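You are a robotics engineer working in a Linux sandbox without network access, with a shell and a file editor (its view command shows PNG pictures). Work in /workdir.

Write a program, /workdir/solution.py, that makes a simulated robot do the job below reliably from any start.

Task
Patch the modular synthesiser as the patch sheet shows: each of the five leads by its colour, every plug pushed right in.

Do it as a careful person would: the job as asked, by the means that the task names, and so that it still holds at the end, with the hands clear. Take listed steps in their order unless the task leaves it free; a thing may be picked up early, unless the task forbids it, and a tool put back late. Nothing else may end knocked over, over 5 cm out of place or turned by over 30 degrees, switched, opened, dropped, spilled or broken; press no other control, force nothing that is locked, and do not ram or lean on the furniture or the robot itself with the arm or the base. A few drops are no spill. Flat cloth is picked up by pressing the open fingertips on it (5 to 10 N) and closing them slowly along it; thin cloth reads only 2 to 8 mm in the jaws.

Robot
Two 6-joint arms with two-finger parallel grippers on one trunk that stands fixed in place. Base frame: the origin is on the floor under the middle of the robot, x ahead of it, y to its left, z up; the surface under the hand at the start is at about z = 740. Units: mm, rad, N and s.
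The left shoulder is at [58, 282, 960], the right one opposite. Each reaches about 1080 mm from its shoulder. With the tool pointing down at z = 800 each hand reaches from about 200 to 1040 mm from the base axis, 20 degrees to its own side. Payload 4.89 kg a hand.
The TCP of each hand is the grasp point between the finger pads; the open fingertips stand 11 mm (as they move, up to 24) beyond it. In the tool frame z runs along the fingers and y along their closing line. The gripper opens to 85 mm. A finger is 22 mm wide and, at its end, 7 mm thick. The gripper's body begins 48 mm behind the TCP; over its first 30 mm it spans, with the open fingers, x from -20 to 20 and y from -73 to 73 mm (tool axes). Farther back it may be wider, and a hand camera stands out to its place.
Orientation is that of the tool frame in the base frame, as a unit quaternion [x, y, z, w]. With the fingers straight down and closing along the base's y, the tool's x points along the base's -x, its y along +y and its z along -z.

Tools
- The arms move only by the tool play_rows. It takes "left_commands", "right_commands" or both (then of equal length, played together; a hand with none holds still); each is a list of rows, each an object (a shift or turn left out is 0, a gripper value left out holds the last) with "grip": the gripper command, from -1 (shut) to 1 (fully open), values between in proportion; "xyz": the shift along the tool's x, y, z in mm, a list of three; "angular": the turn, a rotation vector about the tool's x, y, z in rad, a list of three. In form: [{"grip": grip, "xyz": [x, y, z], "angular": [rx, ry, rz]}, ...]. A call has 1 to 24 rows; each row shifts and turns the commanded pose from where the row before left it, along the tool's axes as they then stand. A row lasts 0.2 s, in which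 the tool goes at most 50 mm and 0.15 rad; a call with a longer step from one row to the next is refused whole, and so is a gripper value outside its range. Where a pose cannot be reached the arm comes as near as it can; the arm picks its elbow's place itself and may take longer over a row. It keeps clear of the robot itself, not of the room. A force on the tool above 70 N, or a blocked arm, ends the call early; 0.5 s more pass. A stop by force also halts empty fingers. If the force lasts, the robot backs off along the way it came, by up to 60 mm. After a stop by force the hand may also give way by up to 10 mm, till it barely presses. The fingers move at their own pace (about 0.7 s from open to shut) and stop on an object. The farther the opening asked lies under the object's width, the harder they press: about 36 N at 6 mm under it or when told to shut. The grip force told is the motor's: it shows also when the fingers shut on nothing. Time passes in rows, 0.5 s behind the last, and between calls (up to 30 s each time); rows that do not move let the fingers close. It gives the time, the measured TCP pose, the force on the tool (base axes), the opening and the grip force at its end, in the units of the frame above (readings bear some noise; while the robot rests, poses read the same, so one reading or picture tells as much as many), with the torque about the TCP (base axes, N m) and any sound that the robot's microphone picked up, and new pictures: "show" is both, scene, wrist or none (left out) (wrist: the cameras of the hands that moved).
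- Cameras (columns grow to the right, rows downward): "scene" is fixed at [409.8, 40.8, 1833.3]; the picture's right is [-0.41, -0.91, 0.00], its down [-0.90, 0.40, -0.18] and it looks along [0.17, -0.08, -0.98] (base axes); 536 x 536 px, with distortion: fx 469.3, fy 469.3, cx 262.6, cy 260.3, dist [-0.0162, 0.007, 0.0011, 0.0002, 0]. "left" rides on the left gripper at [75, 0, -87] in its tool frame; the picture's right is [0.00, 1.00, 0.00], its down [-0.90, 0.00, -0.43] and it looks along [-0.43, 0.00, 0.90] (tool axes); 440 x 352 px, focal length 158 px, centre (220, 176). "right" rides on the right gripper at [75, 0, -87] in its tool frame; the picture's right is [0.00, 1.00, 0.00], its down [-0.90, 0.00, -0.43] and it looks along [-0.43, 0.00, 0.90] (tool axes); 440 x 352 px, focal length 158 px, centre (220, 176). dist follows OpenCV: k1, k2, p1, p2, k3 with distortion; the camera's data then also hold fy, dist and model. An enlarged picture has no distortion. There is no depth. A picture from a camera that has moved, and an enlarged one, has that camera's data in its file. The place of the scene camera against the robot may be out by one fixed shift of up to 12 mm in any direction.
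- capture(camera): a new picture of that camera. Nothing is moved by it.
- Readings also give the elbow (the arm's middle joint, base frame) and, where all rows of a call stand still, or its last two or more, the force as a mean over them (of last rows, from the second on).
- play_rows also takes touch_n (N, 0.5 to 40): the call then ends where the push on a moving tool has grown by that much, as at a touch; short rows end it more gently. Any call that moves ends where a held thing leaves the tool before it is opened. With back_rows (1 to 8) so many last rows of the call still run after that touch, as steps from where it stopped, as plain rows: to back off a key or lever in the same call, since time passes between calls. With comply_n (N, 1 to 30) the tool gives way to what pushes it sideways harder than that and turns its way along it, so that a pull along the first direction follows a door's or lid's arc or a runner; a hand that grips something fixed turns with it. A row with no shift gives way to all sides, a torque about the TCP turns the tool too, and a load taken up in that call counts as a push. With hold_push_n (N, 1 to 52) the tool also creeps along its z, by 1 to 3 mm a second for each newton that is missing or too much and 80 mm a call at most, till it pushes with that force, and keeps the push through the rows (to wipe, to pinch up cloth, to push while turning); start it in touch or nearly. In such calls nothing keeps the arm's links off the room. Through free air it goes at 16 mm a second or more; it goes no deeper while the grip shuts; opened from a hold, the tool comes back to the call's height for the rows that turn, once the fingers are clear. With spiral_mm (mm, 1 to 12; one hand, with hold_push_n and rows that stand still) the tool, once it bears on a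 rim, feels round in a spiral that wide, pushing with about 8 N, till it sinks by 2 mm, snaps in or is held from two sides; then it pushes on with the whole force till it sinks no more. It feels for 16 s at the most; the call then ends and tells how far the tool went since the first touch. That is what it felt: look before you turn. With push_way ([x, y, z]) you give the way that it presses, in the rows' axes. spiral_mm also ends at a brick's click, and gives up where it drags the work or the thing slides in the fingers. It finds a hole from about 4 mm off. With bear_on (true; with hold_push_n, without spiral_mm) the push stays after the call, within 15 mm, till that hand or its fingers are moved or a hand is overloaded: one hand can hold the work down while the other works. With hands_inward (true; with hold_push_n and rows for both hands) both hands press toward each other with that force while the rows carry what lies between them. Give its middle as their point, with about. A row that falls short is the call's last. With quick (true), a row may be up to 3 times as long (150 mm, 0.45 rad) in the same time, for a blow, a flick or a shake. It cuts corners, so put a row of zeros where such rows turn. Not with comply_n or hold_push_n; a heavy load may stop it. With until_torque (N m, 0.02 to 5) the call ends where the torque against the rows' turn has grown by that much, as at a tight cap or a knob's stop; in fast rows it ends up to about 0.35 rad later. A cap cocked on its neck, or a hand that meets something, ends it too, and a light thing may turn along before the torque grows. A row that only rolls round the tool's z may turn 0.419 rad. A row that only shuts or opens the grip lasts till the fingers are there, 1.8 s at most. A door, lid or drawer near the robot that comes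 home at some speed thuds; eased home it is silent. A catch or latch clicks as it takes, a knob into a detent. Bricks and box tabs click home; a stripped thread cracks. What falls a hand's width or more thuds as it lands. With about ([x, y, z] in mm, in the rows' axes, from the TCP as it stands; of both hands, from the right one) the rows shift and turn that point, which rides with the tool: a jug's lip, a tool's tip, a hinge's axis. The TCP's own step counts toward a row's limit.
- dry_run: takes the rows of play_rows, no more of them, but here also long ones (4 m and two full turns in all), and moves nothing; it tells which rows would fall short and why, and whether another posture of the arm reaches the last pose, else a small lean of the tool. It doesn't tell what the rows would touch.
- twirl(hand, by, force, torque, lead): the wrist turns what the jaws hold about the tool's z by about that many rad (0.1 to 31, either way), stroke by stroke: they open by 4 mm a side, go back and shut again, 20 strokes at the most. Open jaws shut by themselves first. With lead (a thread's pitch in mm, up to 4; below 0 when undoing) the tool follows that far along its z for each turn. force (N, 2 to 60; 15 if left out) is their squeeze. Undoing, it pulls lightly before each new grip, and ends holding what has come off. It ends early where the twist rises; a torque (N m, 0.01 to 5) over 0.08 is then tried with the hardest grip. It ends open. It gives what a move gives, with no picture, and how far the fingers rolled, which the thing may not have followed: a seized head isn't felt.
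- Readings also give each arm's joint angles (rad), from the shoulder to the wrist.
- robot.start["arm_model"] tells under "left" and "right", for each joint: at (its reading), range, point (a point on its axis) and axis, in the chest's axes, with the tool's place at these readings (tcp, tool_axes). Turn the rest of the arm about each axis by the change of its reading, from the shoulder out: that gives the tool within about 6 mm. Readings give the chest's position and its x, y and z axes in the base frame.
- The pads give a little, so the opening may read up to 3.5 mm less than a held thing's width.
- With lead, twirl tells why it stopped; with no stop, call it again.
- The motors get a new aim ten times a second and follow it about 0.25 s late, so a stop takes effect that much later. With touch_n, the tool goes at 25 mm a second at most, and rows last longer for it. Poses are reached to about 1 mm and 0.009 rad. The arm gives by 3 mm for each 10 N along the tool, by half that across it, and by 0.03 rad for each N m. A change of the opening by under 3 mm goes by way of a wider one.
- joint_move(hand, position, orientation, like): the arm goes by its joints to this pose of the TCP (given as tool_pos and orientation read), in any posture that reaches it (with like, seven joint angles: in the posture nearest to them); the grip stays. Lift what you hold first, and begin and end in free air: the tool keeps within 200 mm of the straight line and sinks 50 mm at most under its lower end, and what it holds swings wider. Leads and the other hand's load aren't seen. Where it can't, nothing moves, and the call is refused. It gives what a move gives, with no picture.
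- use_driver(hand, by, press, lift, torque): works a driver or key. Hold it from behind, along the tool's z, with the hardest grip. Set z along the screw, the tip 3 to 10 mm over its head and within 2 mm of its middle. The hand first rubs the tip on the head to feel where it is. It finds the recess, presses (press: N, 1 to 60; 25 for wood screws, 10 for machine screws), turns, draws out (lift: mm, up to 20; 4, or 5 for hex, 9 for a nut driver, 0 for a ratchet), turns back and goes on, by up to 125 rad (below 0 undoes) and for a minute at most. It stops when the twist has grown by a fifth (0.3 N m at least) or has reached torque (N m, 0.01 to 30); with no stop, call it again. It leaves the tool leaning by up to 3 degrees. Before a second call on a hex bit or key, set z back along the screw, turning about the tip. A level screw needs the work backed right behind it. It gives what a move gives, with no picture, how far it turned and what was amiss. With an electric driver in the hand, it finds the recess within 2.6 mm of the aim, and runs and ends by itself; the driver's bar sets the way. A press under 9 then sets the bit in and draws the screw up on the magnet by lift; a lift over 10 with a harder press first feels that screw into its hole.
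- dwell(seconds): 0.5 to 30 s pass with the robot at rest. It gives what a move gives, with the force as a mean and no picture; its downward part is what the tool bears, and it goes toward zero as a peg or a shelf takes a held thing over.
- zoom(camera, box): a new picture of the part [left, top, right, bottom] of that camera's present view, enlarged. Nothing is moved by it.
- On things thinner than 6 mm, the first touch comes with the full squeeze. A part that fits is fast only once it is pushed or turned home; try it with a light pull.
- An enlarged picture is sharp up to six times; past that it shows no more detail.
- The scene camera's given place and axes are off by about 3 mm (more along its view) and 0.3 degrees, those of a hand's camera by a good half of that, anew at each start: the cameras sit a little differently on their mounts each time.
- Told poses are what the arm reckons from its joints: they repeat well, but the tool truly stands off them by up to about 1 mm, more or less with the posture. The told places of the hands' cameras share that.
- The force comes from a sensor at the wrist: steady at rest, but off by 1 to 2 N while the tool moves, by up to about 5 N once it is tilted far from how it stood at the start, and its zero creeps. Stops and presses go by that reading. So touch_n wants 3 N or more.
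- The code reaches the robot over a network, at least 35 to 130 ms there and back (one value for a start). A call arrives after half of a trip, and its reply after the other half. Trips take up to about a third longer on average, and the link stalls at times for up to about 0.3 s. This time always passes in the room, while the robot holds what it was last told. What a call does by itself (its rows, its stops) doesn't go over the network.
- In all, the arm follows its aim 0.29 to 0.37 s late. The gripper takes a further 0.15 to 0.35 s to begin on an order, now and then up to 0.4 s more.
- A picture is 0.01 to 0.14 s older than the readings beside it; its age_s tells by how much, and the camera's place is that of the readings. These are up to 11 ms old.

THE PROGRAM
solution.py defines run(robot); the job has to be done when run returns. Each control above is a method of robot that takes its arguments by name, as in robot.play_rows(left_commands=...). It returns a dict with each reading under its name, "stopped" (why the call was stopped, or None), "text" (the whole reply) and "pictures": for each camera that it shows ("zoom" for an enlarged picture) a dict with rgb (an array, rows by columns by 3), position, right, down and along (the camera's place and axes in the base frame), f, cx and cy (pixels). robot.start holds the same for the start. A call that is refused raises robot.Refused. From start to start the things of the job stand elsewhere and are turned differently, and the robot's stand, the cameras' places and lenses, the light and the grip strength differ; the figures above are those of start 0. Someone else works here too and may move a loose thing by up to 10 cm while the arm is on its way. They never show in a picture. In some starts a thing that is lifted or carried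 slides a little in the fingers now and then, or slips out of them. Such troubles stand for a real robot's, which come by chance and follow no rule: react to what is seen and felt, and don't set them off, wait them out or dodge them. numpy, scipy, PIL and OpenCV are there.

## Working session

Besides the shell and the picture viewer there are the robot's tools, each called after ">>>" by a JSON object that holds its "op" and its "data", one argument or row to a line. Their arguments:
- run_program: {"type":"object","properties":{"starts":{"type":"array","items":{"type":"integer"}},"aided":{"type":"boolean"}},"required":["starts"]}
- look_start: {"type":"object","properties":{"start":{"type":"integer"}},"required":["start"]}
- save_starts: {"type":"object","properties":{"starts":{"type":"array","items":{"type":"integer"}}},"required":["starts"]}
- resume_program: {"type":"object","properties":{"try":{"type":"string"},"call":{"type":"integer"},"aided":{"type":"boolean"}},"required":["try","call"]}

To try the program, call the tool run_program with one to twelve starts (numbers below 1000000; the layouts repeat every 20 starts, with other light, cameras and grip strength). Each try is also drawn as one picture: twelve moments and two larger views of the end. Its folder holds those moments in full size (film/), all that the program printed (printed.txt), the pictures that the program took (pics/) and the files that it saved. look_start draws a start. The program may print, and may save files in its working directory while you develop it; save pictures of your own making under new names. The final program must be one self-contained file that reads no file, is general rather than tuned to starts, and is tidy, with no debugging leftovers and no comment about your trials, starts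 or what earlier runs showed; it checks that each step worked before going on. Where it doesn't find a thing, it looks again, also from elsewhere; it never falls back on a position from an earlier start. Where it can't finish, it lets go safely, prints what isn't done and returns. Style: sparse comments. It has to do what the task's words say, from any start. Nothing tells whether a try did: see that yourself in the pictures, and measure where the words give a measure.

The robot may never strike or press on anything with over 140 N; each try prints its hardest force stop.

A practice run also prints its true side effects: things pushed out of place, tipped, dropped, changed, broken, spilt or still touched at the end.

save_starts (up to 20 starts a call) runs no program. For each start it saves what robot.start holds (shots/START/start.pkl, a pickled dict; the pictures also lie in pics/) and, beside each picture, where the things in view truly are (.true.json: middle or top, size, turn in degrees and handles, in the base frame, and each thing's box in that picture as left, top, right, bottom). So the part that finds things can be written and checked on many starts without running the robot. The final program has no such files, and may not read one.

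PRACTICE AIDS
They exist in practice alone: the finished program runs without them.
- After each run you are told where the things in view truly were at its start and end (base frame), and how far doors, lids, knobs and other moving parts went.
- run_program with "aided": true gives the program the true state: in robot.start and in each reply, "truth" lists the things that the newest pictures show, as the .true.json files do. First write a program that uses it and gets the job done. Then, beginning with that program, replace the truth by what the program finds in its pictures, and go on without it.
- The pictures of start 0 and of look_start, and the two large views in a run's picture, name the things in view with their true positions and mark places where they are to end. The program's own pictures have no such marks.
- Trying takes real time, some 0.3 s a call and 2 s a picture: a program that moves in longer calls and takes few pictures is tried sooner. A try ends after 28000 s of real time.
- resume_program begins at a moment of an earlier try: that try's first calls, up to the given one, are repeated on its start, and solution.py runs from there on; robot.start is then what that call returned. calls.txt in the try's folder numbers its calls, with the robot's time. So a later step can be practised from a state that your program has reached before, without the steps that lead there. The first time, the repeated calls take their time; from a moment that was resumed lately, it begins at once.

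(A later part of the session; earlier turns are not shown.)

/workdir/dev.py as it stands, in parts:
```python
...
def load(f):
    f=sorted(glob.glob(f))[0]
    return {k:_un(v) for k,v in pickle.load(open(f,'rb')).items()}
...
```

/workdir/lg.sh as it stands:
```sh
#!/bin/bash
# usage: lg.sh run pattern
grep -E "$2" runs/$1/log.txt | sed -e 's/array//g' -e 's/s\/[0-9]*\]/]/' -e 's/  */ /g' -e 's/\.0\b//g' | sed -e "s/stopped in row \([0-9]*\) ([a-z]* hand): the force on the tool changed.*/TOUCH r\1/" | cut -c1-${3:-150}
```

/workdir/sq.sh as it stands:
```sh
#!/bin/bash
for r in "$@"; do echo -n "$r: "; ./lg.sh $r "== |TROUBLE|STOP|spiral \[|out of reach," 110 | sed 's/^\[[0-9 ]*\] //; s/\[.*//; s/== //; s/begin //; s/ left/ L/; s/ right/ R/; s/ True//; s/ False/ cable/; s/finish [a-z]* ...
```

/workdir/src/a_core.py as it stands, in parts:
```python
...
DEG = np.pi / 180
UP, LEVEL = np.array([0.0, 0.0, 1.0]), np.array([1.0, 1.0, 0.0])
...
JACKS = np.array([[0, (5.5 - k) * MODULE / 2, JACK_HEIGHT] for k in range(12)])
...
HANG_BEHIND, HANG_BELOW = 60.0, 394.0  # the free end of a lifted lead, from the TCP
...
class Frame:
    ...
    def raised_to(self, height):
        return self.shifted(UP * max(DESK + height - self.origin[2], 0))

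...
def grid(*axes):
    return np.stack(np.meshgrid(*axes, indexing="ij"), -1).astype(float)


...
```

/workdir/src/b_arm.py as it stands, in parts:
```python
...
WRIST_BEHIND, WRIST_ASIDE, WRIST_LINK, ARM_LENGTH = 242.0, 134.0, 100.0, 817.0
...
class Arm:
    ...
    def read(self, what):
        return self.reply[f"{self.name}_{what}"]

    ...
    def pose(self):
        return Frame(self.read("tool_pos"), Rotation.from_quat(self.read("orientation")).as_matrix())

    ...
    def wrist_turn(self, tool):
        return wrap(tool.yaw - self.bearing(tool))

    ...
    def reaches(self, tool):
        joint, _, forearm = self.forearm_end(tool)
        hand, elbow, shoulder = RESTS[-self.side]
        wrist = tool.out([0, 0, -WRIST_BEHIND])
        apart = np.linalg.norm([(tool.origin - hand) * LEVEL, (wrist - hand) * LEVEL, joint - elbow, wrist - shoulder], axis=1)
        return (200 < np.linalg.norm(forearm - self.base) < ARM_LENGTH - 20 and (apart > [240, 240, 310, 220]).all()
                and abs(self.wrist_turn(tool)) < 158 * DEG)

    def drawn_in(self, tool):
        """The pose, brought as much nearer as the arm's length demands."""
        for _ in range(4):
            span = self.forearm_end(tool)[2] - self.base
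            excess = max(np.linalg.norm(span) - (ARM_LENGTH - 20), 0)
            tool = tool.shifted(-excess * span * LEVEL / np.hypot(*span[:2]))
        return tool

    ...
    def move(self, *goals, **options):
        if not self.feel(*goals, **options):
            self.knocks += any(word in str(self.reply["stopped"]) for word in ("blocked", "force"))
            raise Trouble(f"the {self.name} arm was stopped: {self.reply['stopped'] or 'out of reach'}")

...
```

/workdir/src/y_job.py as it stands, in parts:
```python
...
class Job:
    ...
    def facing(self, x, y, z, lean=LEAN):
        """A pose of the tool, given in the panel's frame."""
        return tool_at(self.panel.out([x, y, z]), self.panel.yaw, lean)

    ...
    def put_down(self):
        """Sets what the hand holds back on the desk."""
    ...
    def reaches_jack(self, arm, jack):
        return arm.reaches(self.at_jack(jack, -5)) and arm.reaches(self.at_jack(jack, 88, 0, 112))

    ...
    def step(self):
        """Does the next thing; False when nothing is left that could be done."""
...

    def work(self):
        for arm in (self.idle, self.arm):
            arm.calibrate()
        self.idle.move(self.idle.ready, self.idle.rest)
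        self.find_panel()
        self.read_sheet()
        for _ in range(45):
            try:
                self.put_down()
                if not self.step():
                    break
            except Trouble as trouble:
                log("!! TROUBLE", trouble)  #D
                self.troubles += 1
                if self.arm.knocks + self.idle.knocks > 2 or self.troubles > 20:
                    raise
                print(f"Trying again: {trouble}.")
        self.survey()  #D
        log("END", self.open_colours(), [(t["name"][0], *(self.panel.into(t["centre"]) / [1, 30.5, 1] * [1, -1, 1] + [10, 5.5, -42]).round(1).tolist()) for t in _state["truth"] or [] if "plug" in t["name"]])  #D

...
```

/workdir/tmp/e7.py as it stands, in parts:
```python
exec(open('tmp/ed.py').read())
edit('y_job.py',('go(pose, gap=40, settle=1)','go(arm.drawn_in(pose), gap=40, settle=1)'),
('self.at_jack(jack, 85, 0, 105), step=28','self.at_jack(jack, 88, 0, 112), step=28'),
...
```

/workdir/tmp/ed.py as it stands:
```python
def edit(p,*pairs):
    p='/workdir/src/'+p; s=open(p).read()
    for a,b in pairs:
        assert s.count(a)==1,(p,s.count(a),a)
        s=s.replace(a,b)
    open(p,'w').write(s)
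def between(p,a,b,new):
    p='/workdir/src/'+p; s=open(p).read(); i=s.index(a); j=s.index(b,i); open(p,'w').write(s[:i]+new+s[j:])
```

>>> {"op": "run_program", "data": {
  "starts": [42,44,48,55],
  "aided": true
}}

```text
start 42: the program ran to its end; ended at 795 s after 518 calls; force stops 0; side effects: none; picture: runs/024_start42/film.png
truly, at the start (base frame, mm): yellow patch lead middle [509.0, -189.0, 742.0]; yellow patch plug middle [623.0, -198.0, 745.0], turned 76.0 degrees; yellow patch plug middle [613.0, -235.0, 745.0], turned 76.0 degrees; green patch lead middle [720.0, 318.0, 742.0]; green patch plug middle [821.0, 347.0, 745.0], turned 113.0 degrees; green patch plug middle [836.0, 312.0, 745.0], turned 113.0 degrees; blue patch lead middle [733.0, -371.0, 742.0]; blue patch plug middle [846.0, -360.0, 745.0], turned 86.0 degrees; blue patch plug middle [843.0, -398.0, 745.0], turned 86.0 degrees; red patch lead middle [606.0, 237.0, 742.0]; red patch plug middle [703.0, 297.0, 745.0], turned 111.0 degrees; red patch plug middle [717.0, 262.0, 745.0], turned 112.0 degrees; white patch lead middle [725.0, -292.0, 742.0]; modular synthesiser middle [732.0, 30.0, 812.0], turned -88.0 degrees
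truly, at the end (base frame, mm): yellow patch lead middle [567.0, 173.0, 760.0]; yellow patch plug middle [670.0, 136.0, 782.0], turned -89.0 degrees; yellow patch plug middle [668.0, 196.0, 782.0], turned -89.0 degrees; green patch lead middle [569.0, 110.0, 764.0]; green patch plug middle [669.0, 166.0, 782.0], turned 92.0 degrees; blue patch lead middle [567.0, 28.0, 767.0]; blue patch plug middle [671.0, 105.0, 782.0], turned 92.0 degrees; blue patch plug middle [675.0, -47.0, 782.0], turned 91.0 degrees; red patch lead middle [566.0, 21.0, 763.0]; red patch plug middle [673.0, 14.0, 782.0], turned 91.0 degrees; red patch plug middle [673.0, 44.0, 782.0], turned -93.0 degrees; white patch lead middle [568.0, -50.0, 768.0]; red mixer knob middle [540.0, 565.0, 749.0], turned -156.0 degrees
Trying again: the synthesiser has been moved.
Trying again: the synthesiser has been moved.
Trying again: the synthesiser has been moved.
All five leads are patched.

start 44: the program ran to its end; ended at 602 s after 462 calls; force stops 0; side effects: none; picture: runs/024_start44/film.png
truly, at the start (base frame, mm): yellow patch lead middle [610.0, -187.0, 743.0]; yellow patch plug middle [716.0, -151.0, 745.0], turned 100.0 degrees; yellow patch plug middle [723.0, -176.0, 745.0], turned 101.0 degrees; green patch lead middle [668.0, 463.0, 742.0]; green patch plug middle [772.0, 418.0, 745.0], turned 57.0 degrees; green patch plug middle [751.0, 386.0, 745.0], turned 57.0 degrees; blue patch lead middle [571.0, -339.0, 742.0]; blue patch plug middle [683.0, -318.0, 745.0], turned 91.0 degrees; blue patch plug middle [684.0, -356.0, 745.0], turned 91.0 degrees; red patch lead middle [482.0, 348.0, 742.0]; red patch plug middle [595.0, 357.0, 745.0], turned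 85.0 degrees; red patch plug middle [592.0, 320.0, 745.0], turned 85.0 degrees; white patch lead middle [640.0, -223.0, 744.0]; white patch plug middle [757.0, -246.0, 745.0], turned 72.0 degrees; white patch plug middle [727.0, -294.0, 745.0], turned 63.0 degrees; modular synthesiser middle [717.0, 83.0, 812.0], turned -79.0 degrees
truly, at the end (base frame, mm): yellow patch lead middle [531.0, 176.0, 763.0]; yellow patch plug middle [638.0, 177.0, 782.0], turned 95.0 degrees; green patch lead middle [535.0, 142.0, 760.0]; green patch plug middle [633.0, 207.0, 782.0], turned 101.0 degrees; green patch plug middle [650.0, 117.0, 782.0], turned 101.0 degrees; blue patch lead middle [555.0, 56.0, 762.0]; blue patch plug middle [644.0, 147.0, 782.0], turned 101.0 degrees; blue patch plug middle [672.0, -3.0, 782.0], turned 101.0 degrees; red patch lead middle [554.0, 44.0, 759.0]; red patch plug middle [655.0, 87.0, 782.0], turned 101.0 degrees; red patch plug middle [661.0, 57.0, 782.0], turned 101.0 degrees; white patch lead middle [564.0, -21.0, 763.0]; white patch plug middle [667.0, 27.0, 782.0], turned 101.0 degrees; white patch plug middle [678.0, -33.0, 782.0], turned 100.0 degrees; red mixer knob middle [540.0, 615.0, 749.0], turned -156.0 degrees; blue mixer knob middle [540.0, 562.0, 749.0], turned -147.0 degrees
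Trying again: the synthesiser has been moved.
Trying again: the synthesiser has been moved.
Trying again: the synthesiser has been moved.
All five leads are patched.

start 48: the program ran to its end; ended at 769 s after 557 calls; force stops 0; side effects: none; picture: runs/024_start48/film.png
truly, at the start (base frame, mm): yellow patch lead middle [600.0, -202.0, 742.0]; yellow patch plug middle [714.0, -198.0, 745.0], turned 82.0 degrees; yellow patch plug middle [709.0, -235.0, 745.0], turned 82.0 degrees; green patch lead middle [673.0, 432.0, 742.0]; green patch plug middle [777.0, 387.0, 745.0], turned 57.0 degrees; green patch plug middle [757.0, 355.0, 745.0], turned 57.0 degrees; blue patch lead middle [552.0, -402.0, 742.0]; blue patch plug middle [651.0, -346.0, 745.0], turned 110.0 degrees; blue patch plug middle [664.0, -381.0, 745.0], turned 110.0 degrees; red patch lead middle [590.0, 259.0, 742.0]; red patch plug middle [697.0, 298.0, 745.0], turned 100.0 degrees; red patch plug middle [704.0, 261.0, 745.0], turned 100.0 degrees; white patch lead middle [689.0, -299.0, 742.0]; white patch plug middle [800.0, -275.0, 745.0], turned 93.0 degrees; white patch plug middle [802.0, -313.0, 745.0], turned 93.0 degrees; modular synthesiser middle [705.0, 23.0, 812.0], turned -91.0 degrees
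truly, at the end (base frame, mm): yellow patch lead middle [542.0, 166.0, 766.0]; yellow patch plug middle [649.0, 192.0, 782.0], turned 87.0 degrees; yellow patch plug middle [647.0, 131.0, 782.0], turned -92.0 degrees; green patch lead middle [539.0, 119.0, 761.0]; green patch plug middle [648.0, 162.0, 782.0], turned 89.0 degrees; green patch plug middle [646.0, 70.0, 782.0], turned 89.0 degrees; blue patch lead middle [542.0, 29.0, 765.0]; blue patch plug middle [643.0, -52.0, 782.0], turned -91.0 degrees; blue patch plug middle [646.0, 101.0, 782.0], turned -91.0 degrees; red patch lead middle [536.0, 22.0, 760.0]; red patch plug middle [645.0, 40.0, 782.0], turned 89.0 degrees; red patch plug middle [645.0, 9.0, 782.0], turned 89.0 degrees; white patch lead middle [537.0, -48.0, 765.0]; white patch plug middle [642.0, -82.0, 782.0], turned -93.0 degrees; white patch plug middle [644.0, -21.0, 782.0], turned 89.0 degrees; red mixer knob middle [540.0, 565.0, 749.0], turned -156.0 degrees
Trying again: the synthesiser has been moved.
Trying again: the synthesiser has been moved.
Trying again: the synthesiser has been moved.
All five leads are patched.

start 55: the program ran to its end; ended at 517 s after 367 calls; force stops 0; side effects: none; picture: runs/024_start55/film.png
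truly, at the start (base frame, mm): yellow patch lead middle [514.0, -284.0, 742.0]; yellow patch plug middle [623.0, -252.0, 745.0], turned 97.0 degrees; yellow patch plug middle [628.0, -290.0, 745.0], turned 97.0 degrees; green patch lead middle [539.0, 357.0, 742.0]; green patch plug middle [653.0, 353.0, 745.0], turned 78.0 degrees; green patch plug middle [645.0, 315.0, 745.0], turned 78.0 degrees; blue patch lead middle [647.0, -388.0, 742.0]; blue patch plug middle [759.0, -363.0, 745.0], turned 93.0 degrees; blue patch plug middle [760.0, -401.0, 745.0], turned 93.0 degrees; red patch lead middle [552.0, 206.0, 742.0]; red patch plug middle [659.0, 245.0, 745.0], turned 100.0 degrees; red patch plug middle [666.0, 208.0, 745.0], turned 100.0 degrees; white patch lead middle [459.0, -388.0, 742.0]; white patch plug middle [547.0, -316.0, 745.0], turned 120.0 degrees; white patch plug middle [566.0, -349.0, 745.0], turned 120.0 degrees; modular synthesiser middle [694.0, -30.0, 812.0], turned -90.0 degrees
truly, at the end (base frame, mm): yellow patch lead middle [523.0, 106.0, 762.0]; yellow patch plug middle [635.0, 137.0, 782.0], turned 90.0 degrees; yellow patch plug middle [631.0, 77.0, 782.0], turned 90.0 degrees; green patch lead middle [527.0, 59.0, 760.0]; green patch plug middle [635.0, 107.0, 782.0], turned 90.0 degrees; green patch plug middle [635.0, 15.0, 782.0], turned 90.0 degrees; blue patch lead middle [399.0, -159.0, 757.0]; blue patch plug middle [348.0, -66.0, 746.0], turned -163.0 degrees; blue patch plug middle [458.0, -260.0, 747.0], turned -132.0 degrees; red patch lead middle [527.0, -37.0, 765.0]; red patch plug middle [635.0, -46.0, 782.0], turned 90.0 degrees; red patch plug middle [635.0, -15.0, 782.0], turned -91.0 degrees; white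 patch lead middle [526.0, -108.0, 770.0]; white patch plug middle [634.0, -137.0, 782.0], turned -90.0 degrees; white patch plug middle [634.0, -76.0, 782.0], turned 90.0 degrees; modular synthesiser middle [694.0, -30.0, 812.0], turned -90.0 degrees
Trying again: the synthesiser has been moved.
Trying again: the synthesiser has been moved.
Trying again: the left arm was stopped: out of reach.
Trying again: the left arm was stopped: out of reach.
Trying again: the left arm was stopped: out of reach.
Trying again: the left arm was stopped: out of reach.
Trying again: the left arm was stopped: out of reach.
Trying again: the left arm was stopped: out of reach.
Trying again: the left arm was stopped: out of reach.
Trying again: the left arm was stopped: out of reach.
Trying again: the left arm was stopped: out of reach.
Trying again: the left arm was stopped: out of reach.
Trying again: the left arm was stopped: out of reach.
Trying again: the left arm was stopped: out of reach.
Trying again: the left arm was stopped: out of reach.
Trying again: the left arm was stopped: out of reach.
Trying again: the left arm was stopped: out of reach.
Trying again: the left arm was stopped: out of reach.
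Trying again: the left arm was stopped: out of reach.
Trying again: the left arm was stopped: out of reach.
Stopped: the left arm was stopped: out of reach.
Stopped: the left arm was stopped: out of reach.
Not patched: blue.
```

```bash
cd /workdir; ./sq.sh 024_start{42,44,48} | sed 's/!! TROUBLE the synthesiser has been moved|//g'; ./lg.sh 024_start55 "." 250 | grep -v keep | grep -B9 -A5 -m1 "TROUBLE.*out of reach"; ./lg.sh 024_start55 "inspect|HALF"; for r in 42 44 48; do ./lg.sh 024_start$r "inspect|HALF|again" | tail -3; done
```

```text
024_start42: green L 8.3 |MOVED -23 47 2|red L cable 3.5 |red L 11.4 |f5|green R 2.1 |f4|MOVED 21 65 2|f4|yellow L cable 0.5 |yellow L 8.4 |MOVED 5 -26 5|yellow L 4.9 |HALF|f0|blue R 8.6 |f8|white R 8.5 |f9|spiral |push again 2 4.315730199479889|
024_start44: green L 8.3 |f1|red L 8.5 |f5|MOVED 89 30 -2|f5|blue R 8.5 |f8|MOVED -84 30 4|f8|white R 5.4 |f9|yellow L 6.8 |MOVED 22 63 -2|yellow L -1.4 |f0|
024_start48: green L 8.3 |HALF|f1|red L cable 3.5 |red L 11.4 |f5|yellow L cable 0.3 |yellow L 8.5 |MOVED -44 30 3|push again 4 4.379518988233662|yellow L 2.4 |f0|white R 8.5 |f9|blue R 8.4 |MOVED -49 40 -5|blue L 7.8 |MOVED -52 18 3|blue R 3.5 |f8|
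[341 487] lay 67 [387. -47. 740.]
[342 489] . l 4 [ 507.5 -164.5 916.2] 4 F [ 1.1 -1.9 2. ] gap 10.1 
[343 489] front -0.08
[343 489] !! TROUBLE the synthesiser has been moved
[344 491] . l 6 [ 368.7 -145.5 836.6] 4 F [ 1.6 -1. 1.8] gap 10.1 
[345 494] . l 14 [ 369. -145.5 770.1] 4 F [ 1.8 -1.4 3.8] gap 10.1 {'touch_n': 6} 
[346 496] . l 1 [ 368.9 -145.4 770.2] 4 F [ 1. -0.9 2.1] gap 17.7 
[347 497] . l 3 [ 333.9 -148.1 830.2] 4 F [ 1.8 -1.3 1.2] gap 17.7 
[348 499] . l 11 [ 333.4 -148.2 928.4] 4 F [ 1.6 -1.6 1.6] gap 85.1 ['left hand out of reach, approached as far as the arm can: row 3 (row 3: the arm would meet the other arm; short by 28 mm and 0 rad)']
[348 499] !! TROUBLE the left arm was stopped: out of reach
[349 500] . l 9 [ 333.4 -148.2 928.4] 4 F [ 1.6 -1.2 1.7] gap 85.1 ['left hand out of reach, approached as far as the arm can: row 1 (row 1: the arm would meet the other arm; short by 37 mm and 0 rad)']
[349 500] !! TROUBLE the left arm was stopped: out of reach
[350 501] . l 9 [ 333.4 -148.2 928.4] 4 F [ 1.7 -1.2 1.6] gap 85.1 ['left hand out of reach, approached as far as the arm can: row 1 (row 1: the arm would meet the other arm; short by 37 mm and 0 rad)']
[350 501] !! TROUBLE the left arm was stopped: out of reach
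[351 502] . l 9 [ 333.4 -148.2 928.4] 4 F [ 1.5 -1.2 1.8] gap 85.1 ['left hand out of reach, approached as far as the arm can: row 1 (row 1: the arm would meet the other arm; short by 37 mm and 0 rad)']
[193 264] inspect {1: 0.3, 4: 0.6, 5: 0.8, 6: 0.7}
[289 412] == HALF
[492 771] inspect {0: 0.5, 1: 0.7, 2: -3.9, 3: 0.6, 4: 0.8, 5: 0.6, 6: 0.4, 7: 0.1, 8: 0.4, 9: 0.4}
[492 771] == push again 2 4.315730199479889
[504 786] inspect {0: 0.3, 1: 0.4, 2: 0.6, 3: 0.3, 4: 0.5, 5: 0.7, 6: 0.6, 7: 0.2, 8: 0.6, 9: 0.5}
[251 325] inspect {1: 0.1, 3: 0, 4: -0.1, 5: 0.6, 6: 0.5}
[382 505] inspect {1: 0, 3: 0.1, 4: 0.2, 5: 0.2, 6: 0.2, 7: 0.3, 8: 0.3, 9: 0.4}
[448 593] inspect {0: 0.6, 1: 0.4, 2: 0.3, 3: 0.5, 4: 0.4, 5: 0.3, 6: 0.3, 7: 0.4, 8: 0.4, 9: 0.4}
[415 587] inspect {0: 0.6, 1: 0.6, 2: 0.6, 4: 0.9, 5: 0.3, 6: 0.5, 7: 0.3, 9: 0.3}
[472 658] inspect {0: 0.5, 1: 0.2, 2: 0.4, 4: 0.4, 5: 0.1, 6: 0.2, 7: -0.1, 9: -0.2}
[543 760] inspect {0: 0.5, 1: 0.2, 2: 0.4, 3: -0.1, 4: 0.4, 5: 0.4, 6: 0.5, 7: 0.1, 8: 0.5, 9: -0}
```

```bash
cd /workdir && cat > tmp/e8.py <<'E'
exec(open('tmp/ed.py').read())
edit('b_arm.py',('''        apart = np.linalg.norm([(tool.origin - hand) * LEVEL, (wrist - hand) * LEVEL, joint - elbow, wrist - shoulder], axis=1)
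        return (200 < np.linalg.norm(forearm - self.base) < ARM_LENGTH - 20 and (apart > [240, 240, 310, 220]).all()
                and abs(self.wrist_turn(tool)) < 158 * DEG)
''','''        gaps = [((tool.origin - hand) * LEVEL, 240), ((wrist - hand) * LEVEL, 240), (wrist - shoulder, 220),
                (joint - elbow, 310), ((joint - elbow) * LEVEL, 195)]
        return (200 < np.linalg.norm(forearm - self.base) < ARM_LENGTH - 20 and abs(self.wrist_turn(tool)) < 158 * DEG
                and all(np.linalg.norm(gap) > least for gap, least in gaps))
'''))
edit('y_job.py',('''                self.put_down()
                if not self.step():''','''                if not self.step():'''),
('''                print(f"Trying again: {trouble}.")
''','''                print(f"Trying again: {trouble}.")
                self.retreat()
'''),
('''        self.put_down()
        arm = self.arm
        arm.move(arm.drawn_in(arm.pose.raised_to(300)), arm.ready, arm.rest)
''','''        self.retreat()
        self.arm.move(self.arm.rest)
'''),
('''    def work(self):''','''    def retreat(self):
        with suppress(Trouble):
            self.put_down()
        with suppress(Trouble):
            (self.travel if self.sheet else self.arm.move)(self.arm.ready)

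    def work(self):'''))
E
python3 tmp/e8.py; cat > tmp/v3.py <<'E'
exec(open('dev.py').read())
st=pickle.load(open('/workdir/shots/0/start.pkl','rb'))
class R: start=st
job=Job(R); self=job
def lay(arm,jack):
    n=0
    for x, aside in grid(np.arange(-300, -180, 20), np.arange(-260, 261, 20)).reshape(-1, 2):
        way, y = np.sign(aside), JACKS[jack, 1] + aside
        top = self.facing(x + HANG_BEHIND, y, 450); low = self.facing(x + HANG_BEHIND, y - way * 200, HANG_BELOW - 190)
        n+=bool(abs(aside) >= 140 and np.hypot(x, aside) < 350 and arm.reaches(top) and arm.reaches(low))
    return n*bool(job.reaches_jack(arm,jack))
def clr(arm):
    return sum(bool(arm.reaches(self.facing(x, y, 450)) and arm.reaches(self.facing(x, y - 340 * arm.side, 36))) for x, y in grid(np.arange(-320, -140, 20), np.arange(60, 340, 20) * arm.side).reshape(-1, 2))
for n,(p,s) in sorted(pickle.load(open('tmp/panels.pkl','rb')).items()):
    job.panel=Frame(*p)
    if p[0][0]<660 or n==14: print(n,job.panel.origin[:2].round(),*[([lay(a,j) for j in range(10)],clr(a)) for a in (job.arm,job.idle)])
E
python3 tmp/v3.py; cat src/c_panel.py
```

```text
3 [584. 121.] ([41, 56, 62, 64, 61, 57, 54, 53, 52, 52], 102) ([24, 30, 32, 32, 32, 32, 32, 33, 38, 45], 37)
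6 [596.  22.] ([62, 64, 57, 53, 46, 44, 41, 41, 38, 36], 71) ([32, 32, 32, 32, 33, 36, 42, 49, 59, 64], 60)
7 [588. -14.] ([64, 56, 50, 41, 38, 34, 33, 31, 29, 25], 64) ([32, 32, 32, 33, 36, 39, 46, 54, 62, 64], 67)
8 [655.  24.] ([64, 64, 64, 64, 63, 61, 57, 55, 52, 48], 92) ([32, 33, 37, 42, 48, 54, 60, 63, 64, 64], 62)
10 [595. -23.] ([57, 52, 48, 47, 46, 46, 43, 38, 33, 29], 45) ([32, 32, 32, 33, 38, 45, 55, 62, 64, 64], 91)
13 [590.  82.] ([50, 57, 61, 64, 57, 50, 43, 39, 35, 34], 103) ([26, 30, 32, 32, 32, 32, 33, 35, 39, 45], 24)
14 [751. 124.] ([64, 64, 64, 64, 64, 64, 64, 64, 64, 64], 126) ([0, 32, 32, 32, 32, 34, 40, 48, 55, 59], 74)
15 [644. -31.] ([64, 64, 62, 58, 55, 53, 51, 48, 43, 39], 65) ([36, 40, 44, 50, 55, 61, 64, 64, 64, 64], 88)


# ---------------------------------------------------------------- panel and sheet

def panel_pattern(top=150):
    """Points of the front, up to that height, and whether they are light (1) or dark (-1)."""
    points, shades = [], []
    for module in range(6):
        shade = -1 if module % 2 else 1
        middle = (2.5 - module) * MODULE
        spots = [(0, y, z, shade) for y in (-27, -14, 0, 14, 27) for z in (26, 71)]
        spots += [(0, y, z, shade) for y in (-27, 27) for z in (42, 116)]
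        spots += [(0, y, z, shade) for y in (-10, 10) for z in (17, 138)]
        spots += [(x, y, z, -1) for y in (-10, 10) for x, z in ((0, 8), (6, 143))]
        points += [(x, middle + y, z) for x, y, z, _ in spots if z < top]
        shades += [shade for _, _, z, shade in spots if z < top]
    return np.array(points, float), np.array(shades, float)


def on_sheet(across, down):
    """A place on the sheet, in mm from its top left corner, in the sheet's frame."""
    rise = SHEET_LENGTH - np.asarray(down, float)
    return np.stack(np.broadcast_arrays(rise * np.sin(SHEET_LEAN), SHEET_WIDTH / 2 - across,
                                        rise * np.cos(SHEET_LEAN)), -1)


def pattern_match(picture, image, pattern, places):
    points, shades = pattern
    cos, sin = np.cos(places[:, 2:]), np.sin(places[:, 2:])
    x = places[:, :1] + cos * points[:, 0] - sin * points[:, 1]
    y = places[:, 1:2] + sin * points[:, 0] + cos * points[:, 1]
    values = picture.sample(np.stack([x, y, DESK + points[:, 2] + 0 * x], -1), image)
    values = np.nan_to_num(values, nan=float(np.median(image)))
    values -= values.mean(1, keepdims=True)
    shades = (shades - shades.mean()) / shades.std()
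    return (values * shades).mean(1) / np.sqrt(values.var(1) + 0.01)


def find_pattern(picture, image, pattern, xs, ys, yaws):
    """The frame on the desk where the pattern fits best, and how well it does."""
    rough = cv2.GaussianBlur(image, (0, 0), 1.5)
    places = grid(yaws, xs, ys)[..., [1, 2, 0]].reshape(len(yaws), -1, 3)
    scores = np.array([pattern_match(picture, rough, pattern, some) for some in places])
    best = places.reshape(-1, 3)[scores.argmax()]
    steps = np.arange(-4, 5)
    for size in (3.0, 1.0, 0.4):
        places = best + grid(steps, steps, steps * 0.3 * DEG).reshape(-1, 3) * size
        scores = pattern_match(picture, rough, pattern, places)
        best = places[scores.argmax()]
    return Frame.level(best[0], best[1], DESK, best[2]), scores.max()


def find_holes(picture, panel, jacks, reach):
    """Where the holes of these jacks show, as points of the panel's plane."""
    scale, margin = 4, 7
    offsets = np.arange(-(reach + margin) * scale, (reach + margin) * scale + 1) / scale
    near = np.arange(-margin * scale, margin * scale + 1) / scale
    radius = np.hypot(*np.meshgrid(near, near))
    template = np.clip((radius - 1.7) / 1.0, 0, 1).astype(np.float32)
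    ring = (radius < 6).astype(np.float32)
    found = {}
    for jack in jacks:
        patch = picture.sample(panel.out(JACKS[jack] + grid([0], offsets, offsets)[0]), picture.lightness)
        if np.isnan(patch).any():
            continue
        match = np.nan_to_num(cv2.matchTemplate(patch, template, cv2.TM_CCOEFF_NORMED, mask=ring), posinf=0)
        row, column = np.unravel_index(match.argmax(), match.shape)
        if match.max() < 0.75 or not (0 < row < len(match) - 1 and 0 < column < len(match) - 1):
            continue
        peak = [row + parabola_top(match[row - 1:row + 2, column]),
                column + parabola_top(match[row, column - 1:column + 2])]
        found[jack] = panel.out(JACKS[jack] + np.r_[0, np.array(peak) / scale - reach])
    return found


def parabola_top(three):
    return (three[2] - three[0]) / max(2 * (2 * three[1] - three[0] - three[2]), 1e-9)


def fit_panel(views, panel, doubts):
    """The panel's frame that best explains the holes seen; doubts are those of x, y, z and yaw."""
    def moved(change):
        return panel @ Frame.level(*change * doubts)

    def errors(change):
        parts = [change]
        for picture, holes in views:
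            seen = picture.eye.into(np.reshape(list(holes.values()), (-1, 3)))
            due = picture.eye.into(moved(change).out(JACKS[list(holes)]))
            parts.append((due[:, :2] - seen[:, :2] * due[:, 2:] / seen[:, 2:]).ravel() / 0.3)
        return np.concatenate(parts)

    result = least_squares(errors, np.zeros(4), loss="soft_l1")
    log("fit_panel", (result.x * doubts / [1, 1, 1, DEG]).round(2), "max", (0.3 * np.abs(result.fun[4:]).max(initial=0)).round(2), [sorted(h) for _, h in views])  #D
    return moved(result.x)


def sheet_pattern():
    """Points just inside (1) and outside (-1) the sheet's top and sides."""
    across, down = np.linspace(10, SHEET_WIDTH - 10, 21), np.linspace(10, 190, 10)
    points, shades = [], []
    for inset in (2, 6, -2, -6):
        points += [on_sheet(across, inset), on_sheet(inset, down), on_sheet(SHEET_WIDTH - inset, down)]
        shades += [np.sign(inset)] * (len(across) + 2 * len(down))
    return np.vstack(points), np.array(shades, float)


def read_patch(picture, sheet):
    """The two jacks of each colour, from the row of dots drawn on the sheet."""
    cells = grid(np.arange(55, 125), np.arange(-8, SHEET_WIDTH + 8))
    strip = picture.sample(sheet.out(on_sheet(cells[..., 1], cells[..., 0])))
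    if np.isnan(strip).any():
        raise Trouble("the patch sheet is not wholly in view")
    paper = ndimage.median_filter(np.percentile(strip, 65, axis=0), (41, 1))
    ratio = (strip / paper).astype(np.float32)
    tints = ndimage.gaussian_filter(colour_strengths(ratio)[..., :4], (2, 2, 0))
    dots = ndimage.gaussian_filter(np.clip(tints.max(2) * 3, 0, 1), 1.5)

    # The dots are evenly spaced, and are where the drawn leads end above.
    fits = grid(np.arange(18, 40), np.arange(-4, 5), np.arange(-8, 9), np.arange(32, 35, 0.25)).reshape(-1, 4)
    steps = np.arange(12) - 5.5
    rows = np.rint(fits[:, :1] + fits[:, 1:2] * steps / 5.5).astype(int)
    columns = np.rint(SHEET_WIDTH / 2 + 8 + fits[:, 2:3] + fits[:, 3:] * steps).astype(int)
    best = (dots[rows, columns] - dots[rows - 9, columns]).sum(1).argmax()
    rows, columns = rows[best], columns[best]

    tint = tints[rows, columns]
    plain = tint.max(1) < 0.2
    patch = {colour: np.flatnonzero(~plain & (tint.argmax(1) == index)).tolist()
             for index, colour in enumerate(COLOURS[:4])}
    # A white lead differs from the paper by its brightness and by its outline under the dot.
    grey = ratio.mean(2)
    white = {jack: grey[row - 2:row + 3, column - 2:column + 3].mean()
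             + 2 * grey[row + 9:row + 22, column - 10:column + 11].std(1).mean()
             for jack, (row, column) in enumerate(zip(rows, columns)) if plain[jack]}
    patch["white"] = sorted(sorted(white, key=white.get)[-2:])
    log("sheet", fits[best], tint.max(1).round(2), {k: round(float(v), 2) for k, v in white.items()}, patch)  #D
    if any(len(jacks) != 2 for jacks in patch.values()):
        raise Trouble("the patch sheet could not be read")
    return patch
```

```bash
cd /workdir && cat build.sh && wc -l src/*.py && cat sq.sh
```

```text
#!/bin/bash
cd /workdir
if [ "$1" = final ]; then cat $(ls src/*.py | grep -v z_dev) | grep -v '#D$' > solution.py; else cat src/*.py > solution.py; fi
python3 -c "import ast;ast.parse(open('solution.py').read())"; wc -l solution.py; date
  130 src/a_core.py
  159 src/b_arm.py
  140 src/c_panel.py
  229 src/d_leads.py
  623 src/y_job.py
   37 src/z_dev.py
 1318 total
#!/bin/bash
for r in "$@"; do echo -n "$r: "; ./lg.sh $r "== |TROUBLE|STOP|spiral \[|out of reach," 110 | sed 's/^\[[0-9 ]*\] //; s/\[.*//; s/== //; s/begin //; s/ left/ L/; s/ right/ R/; s/ True//; s/ False/ cable/; s/finish [a-z]* /f/' | tr '\n' '|'; echo; done
```

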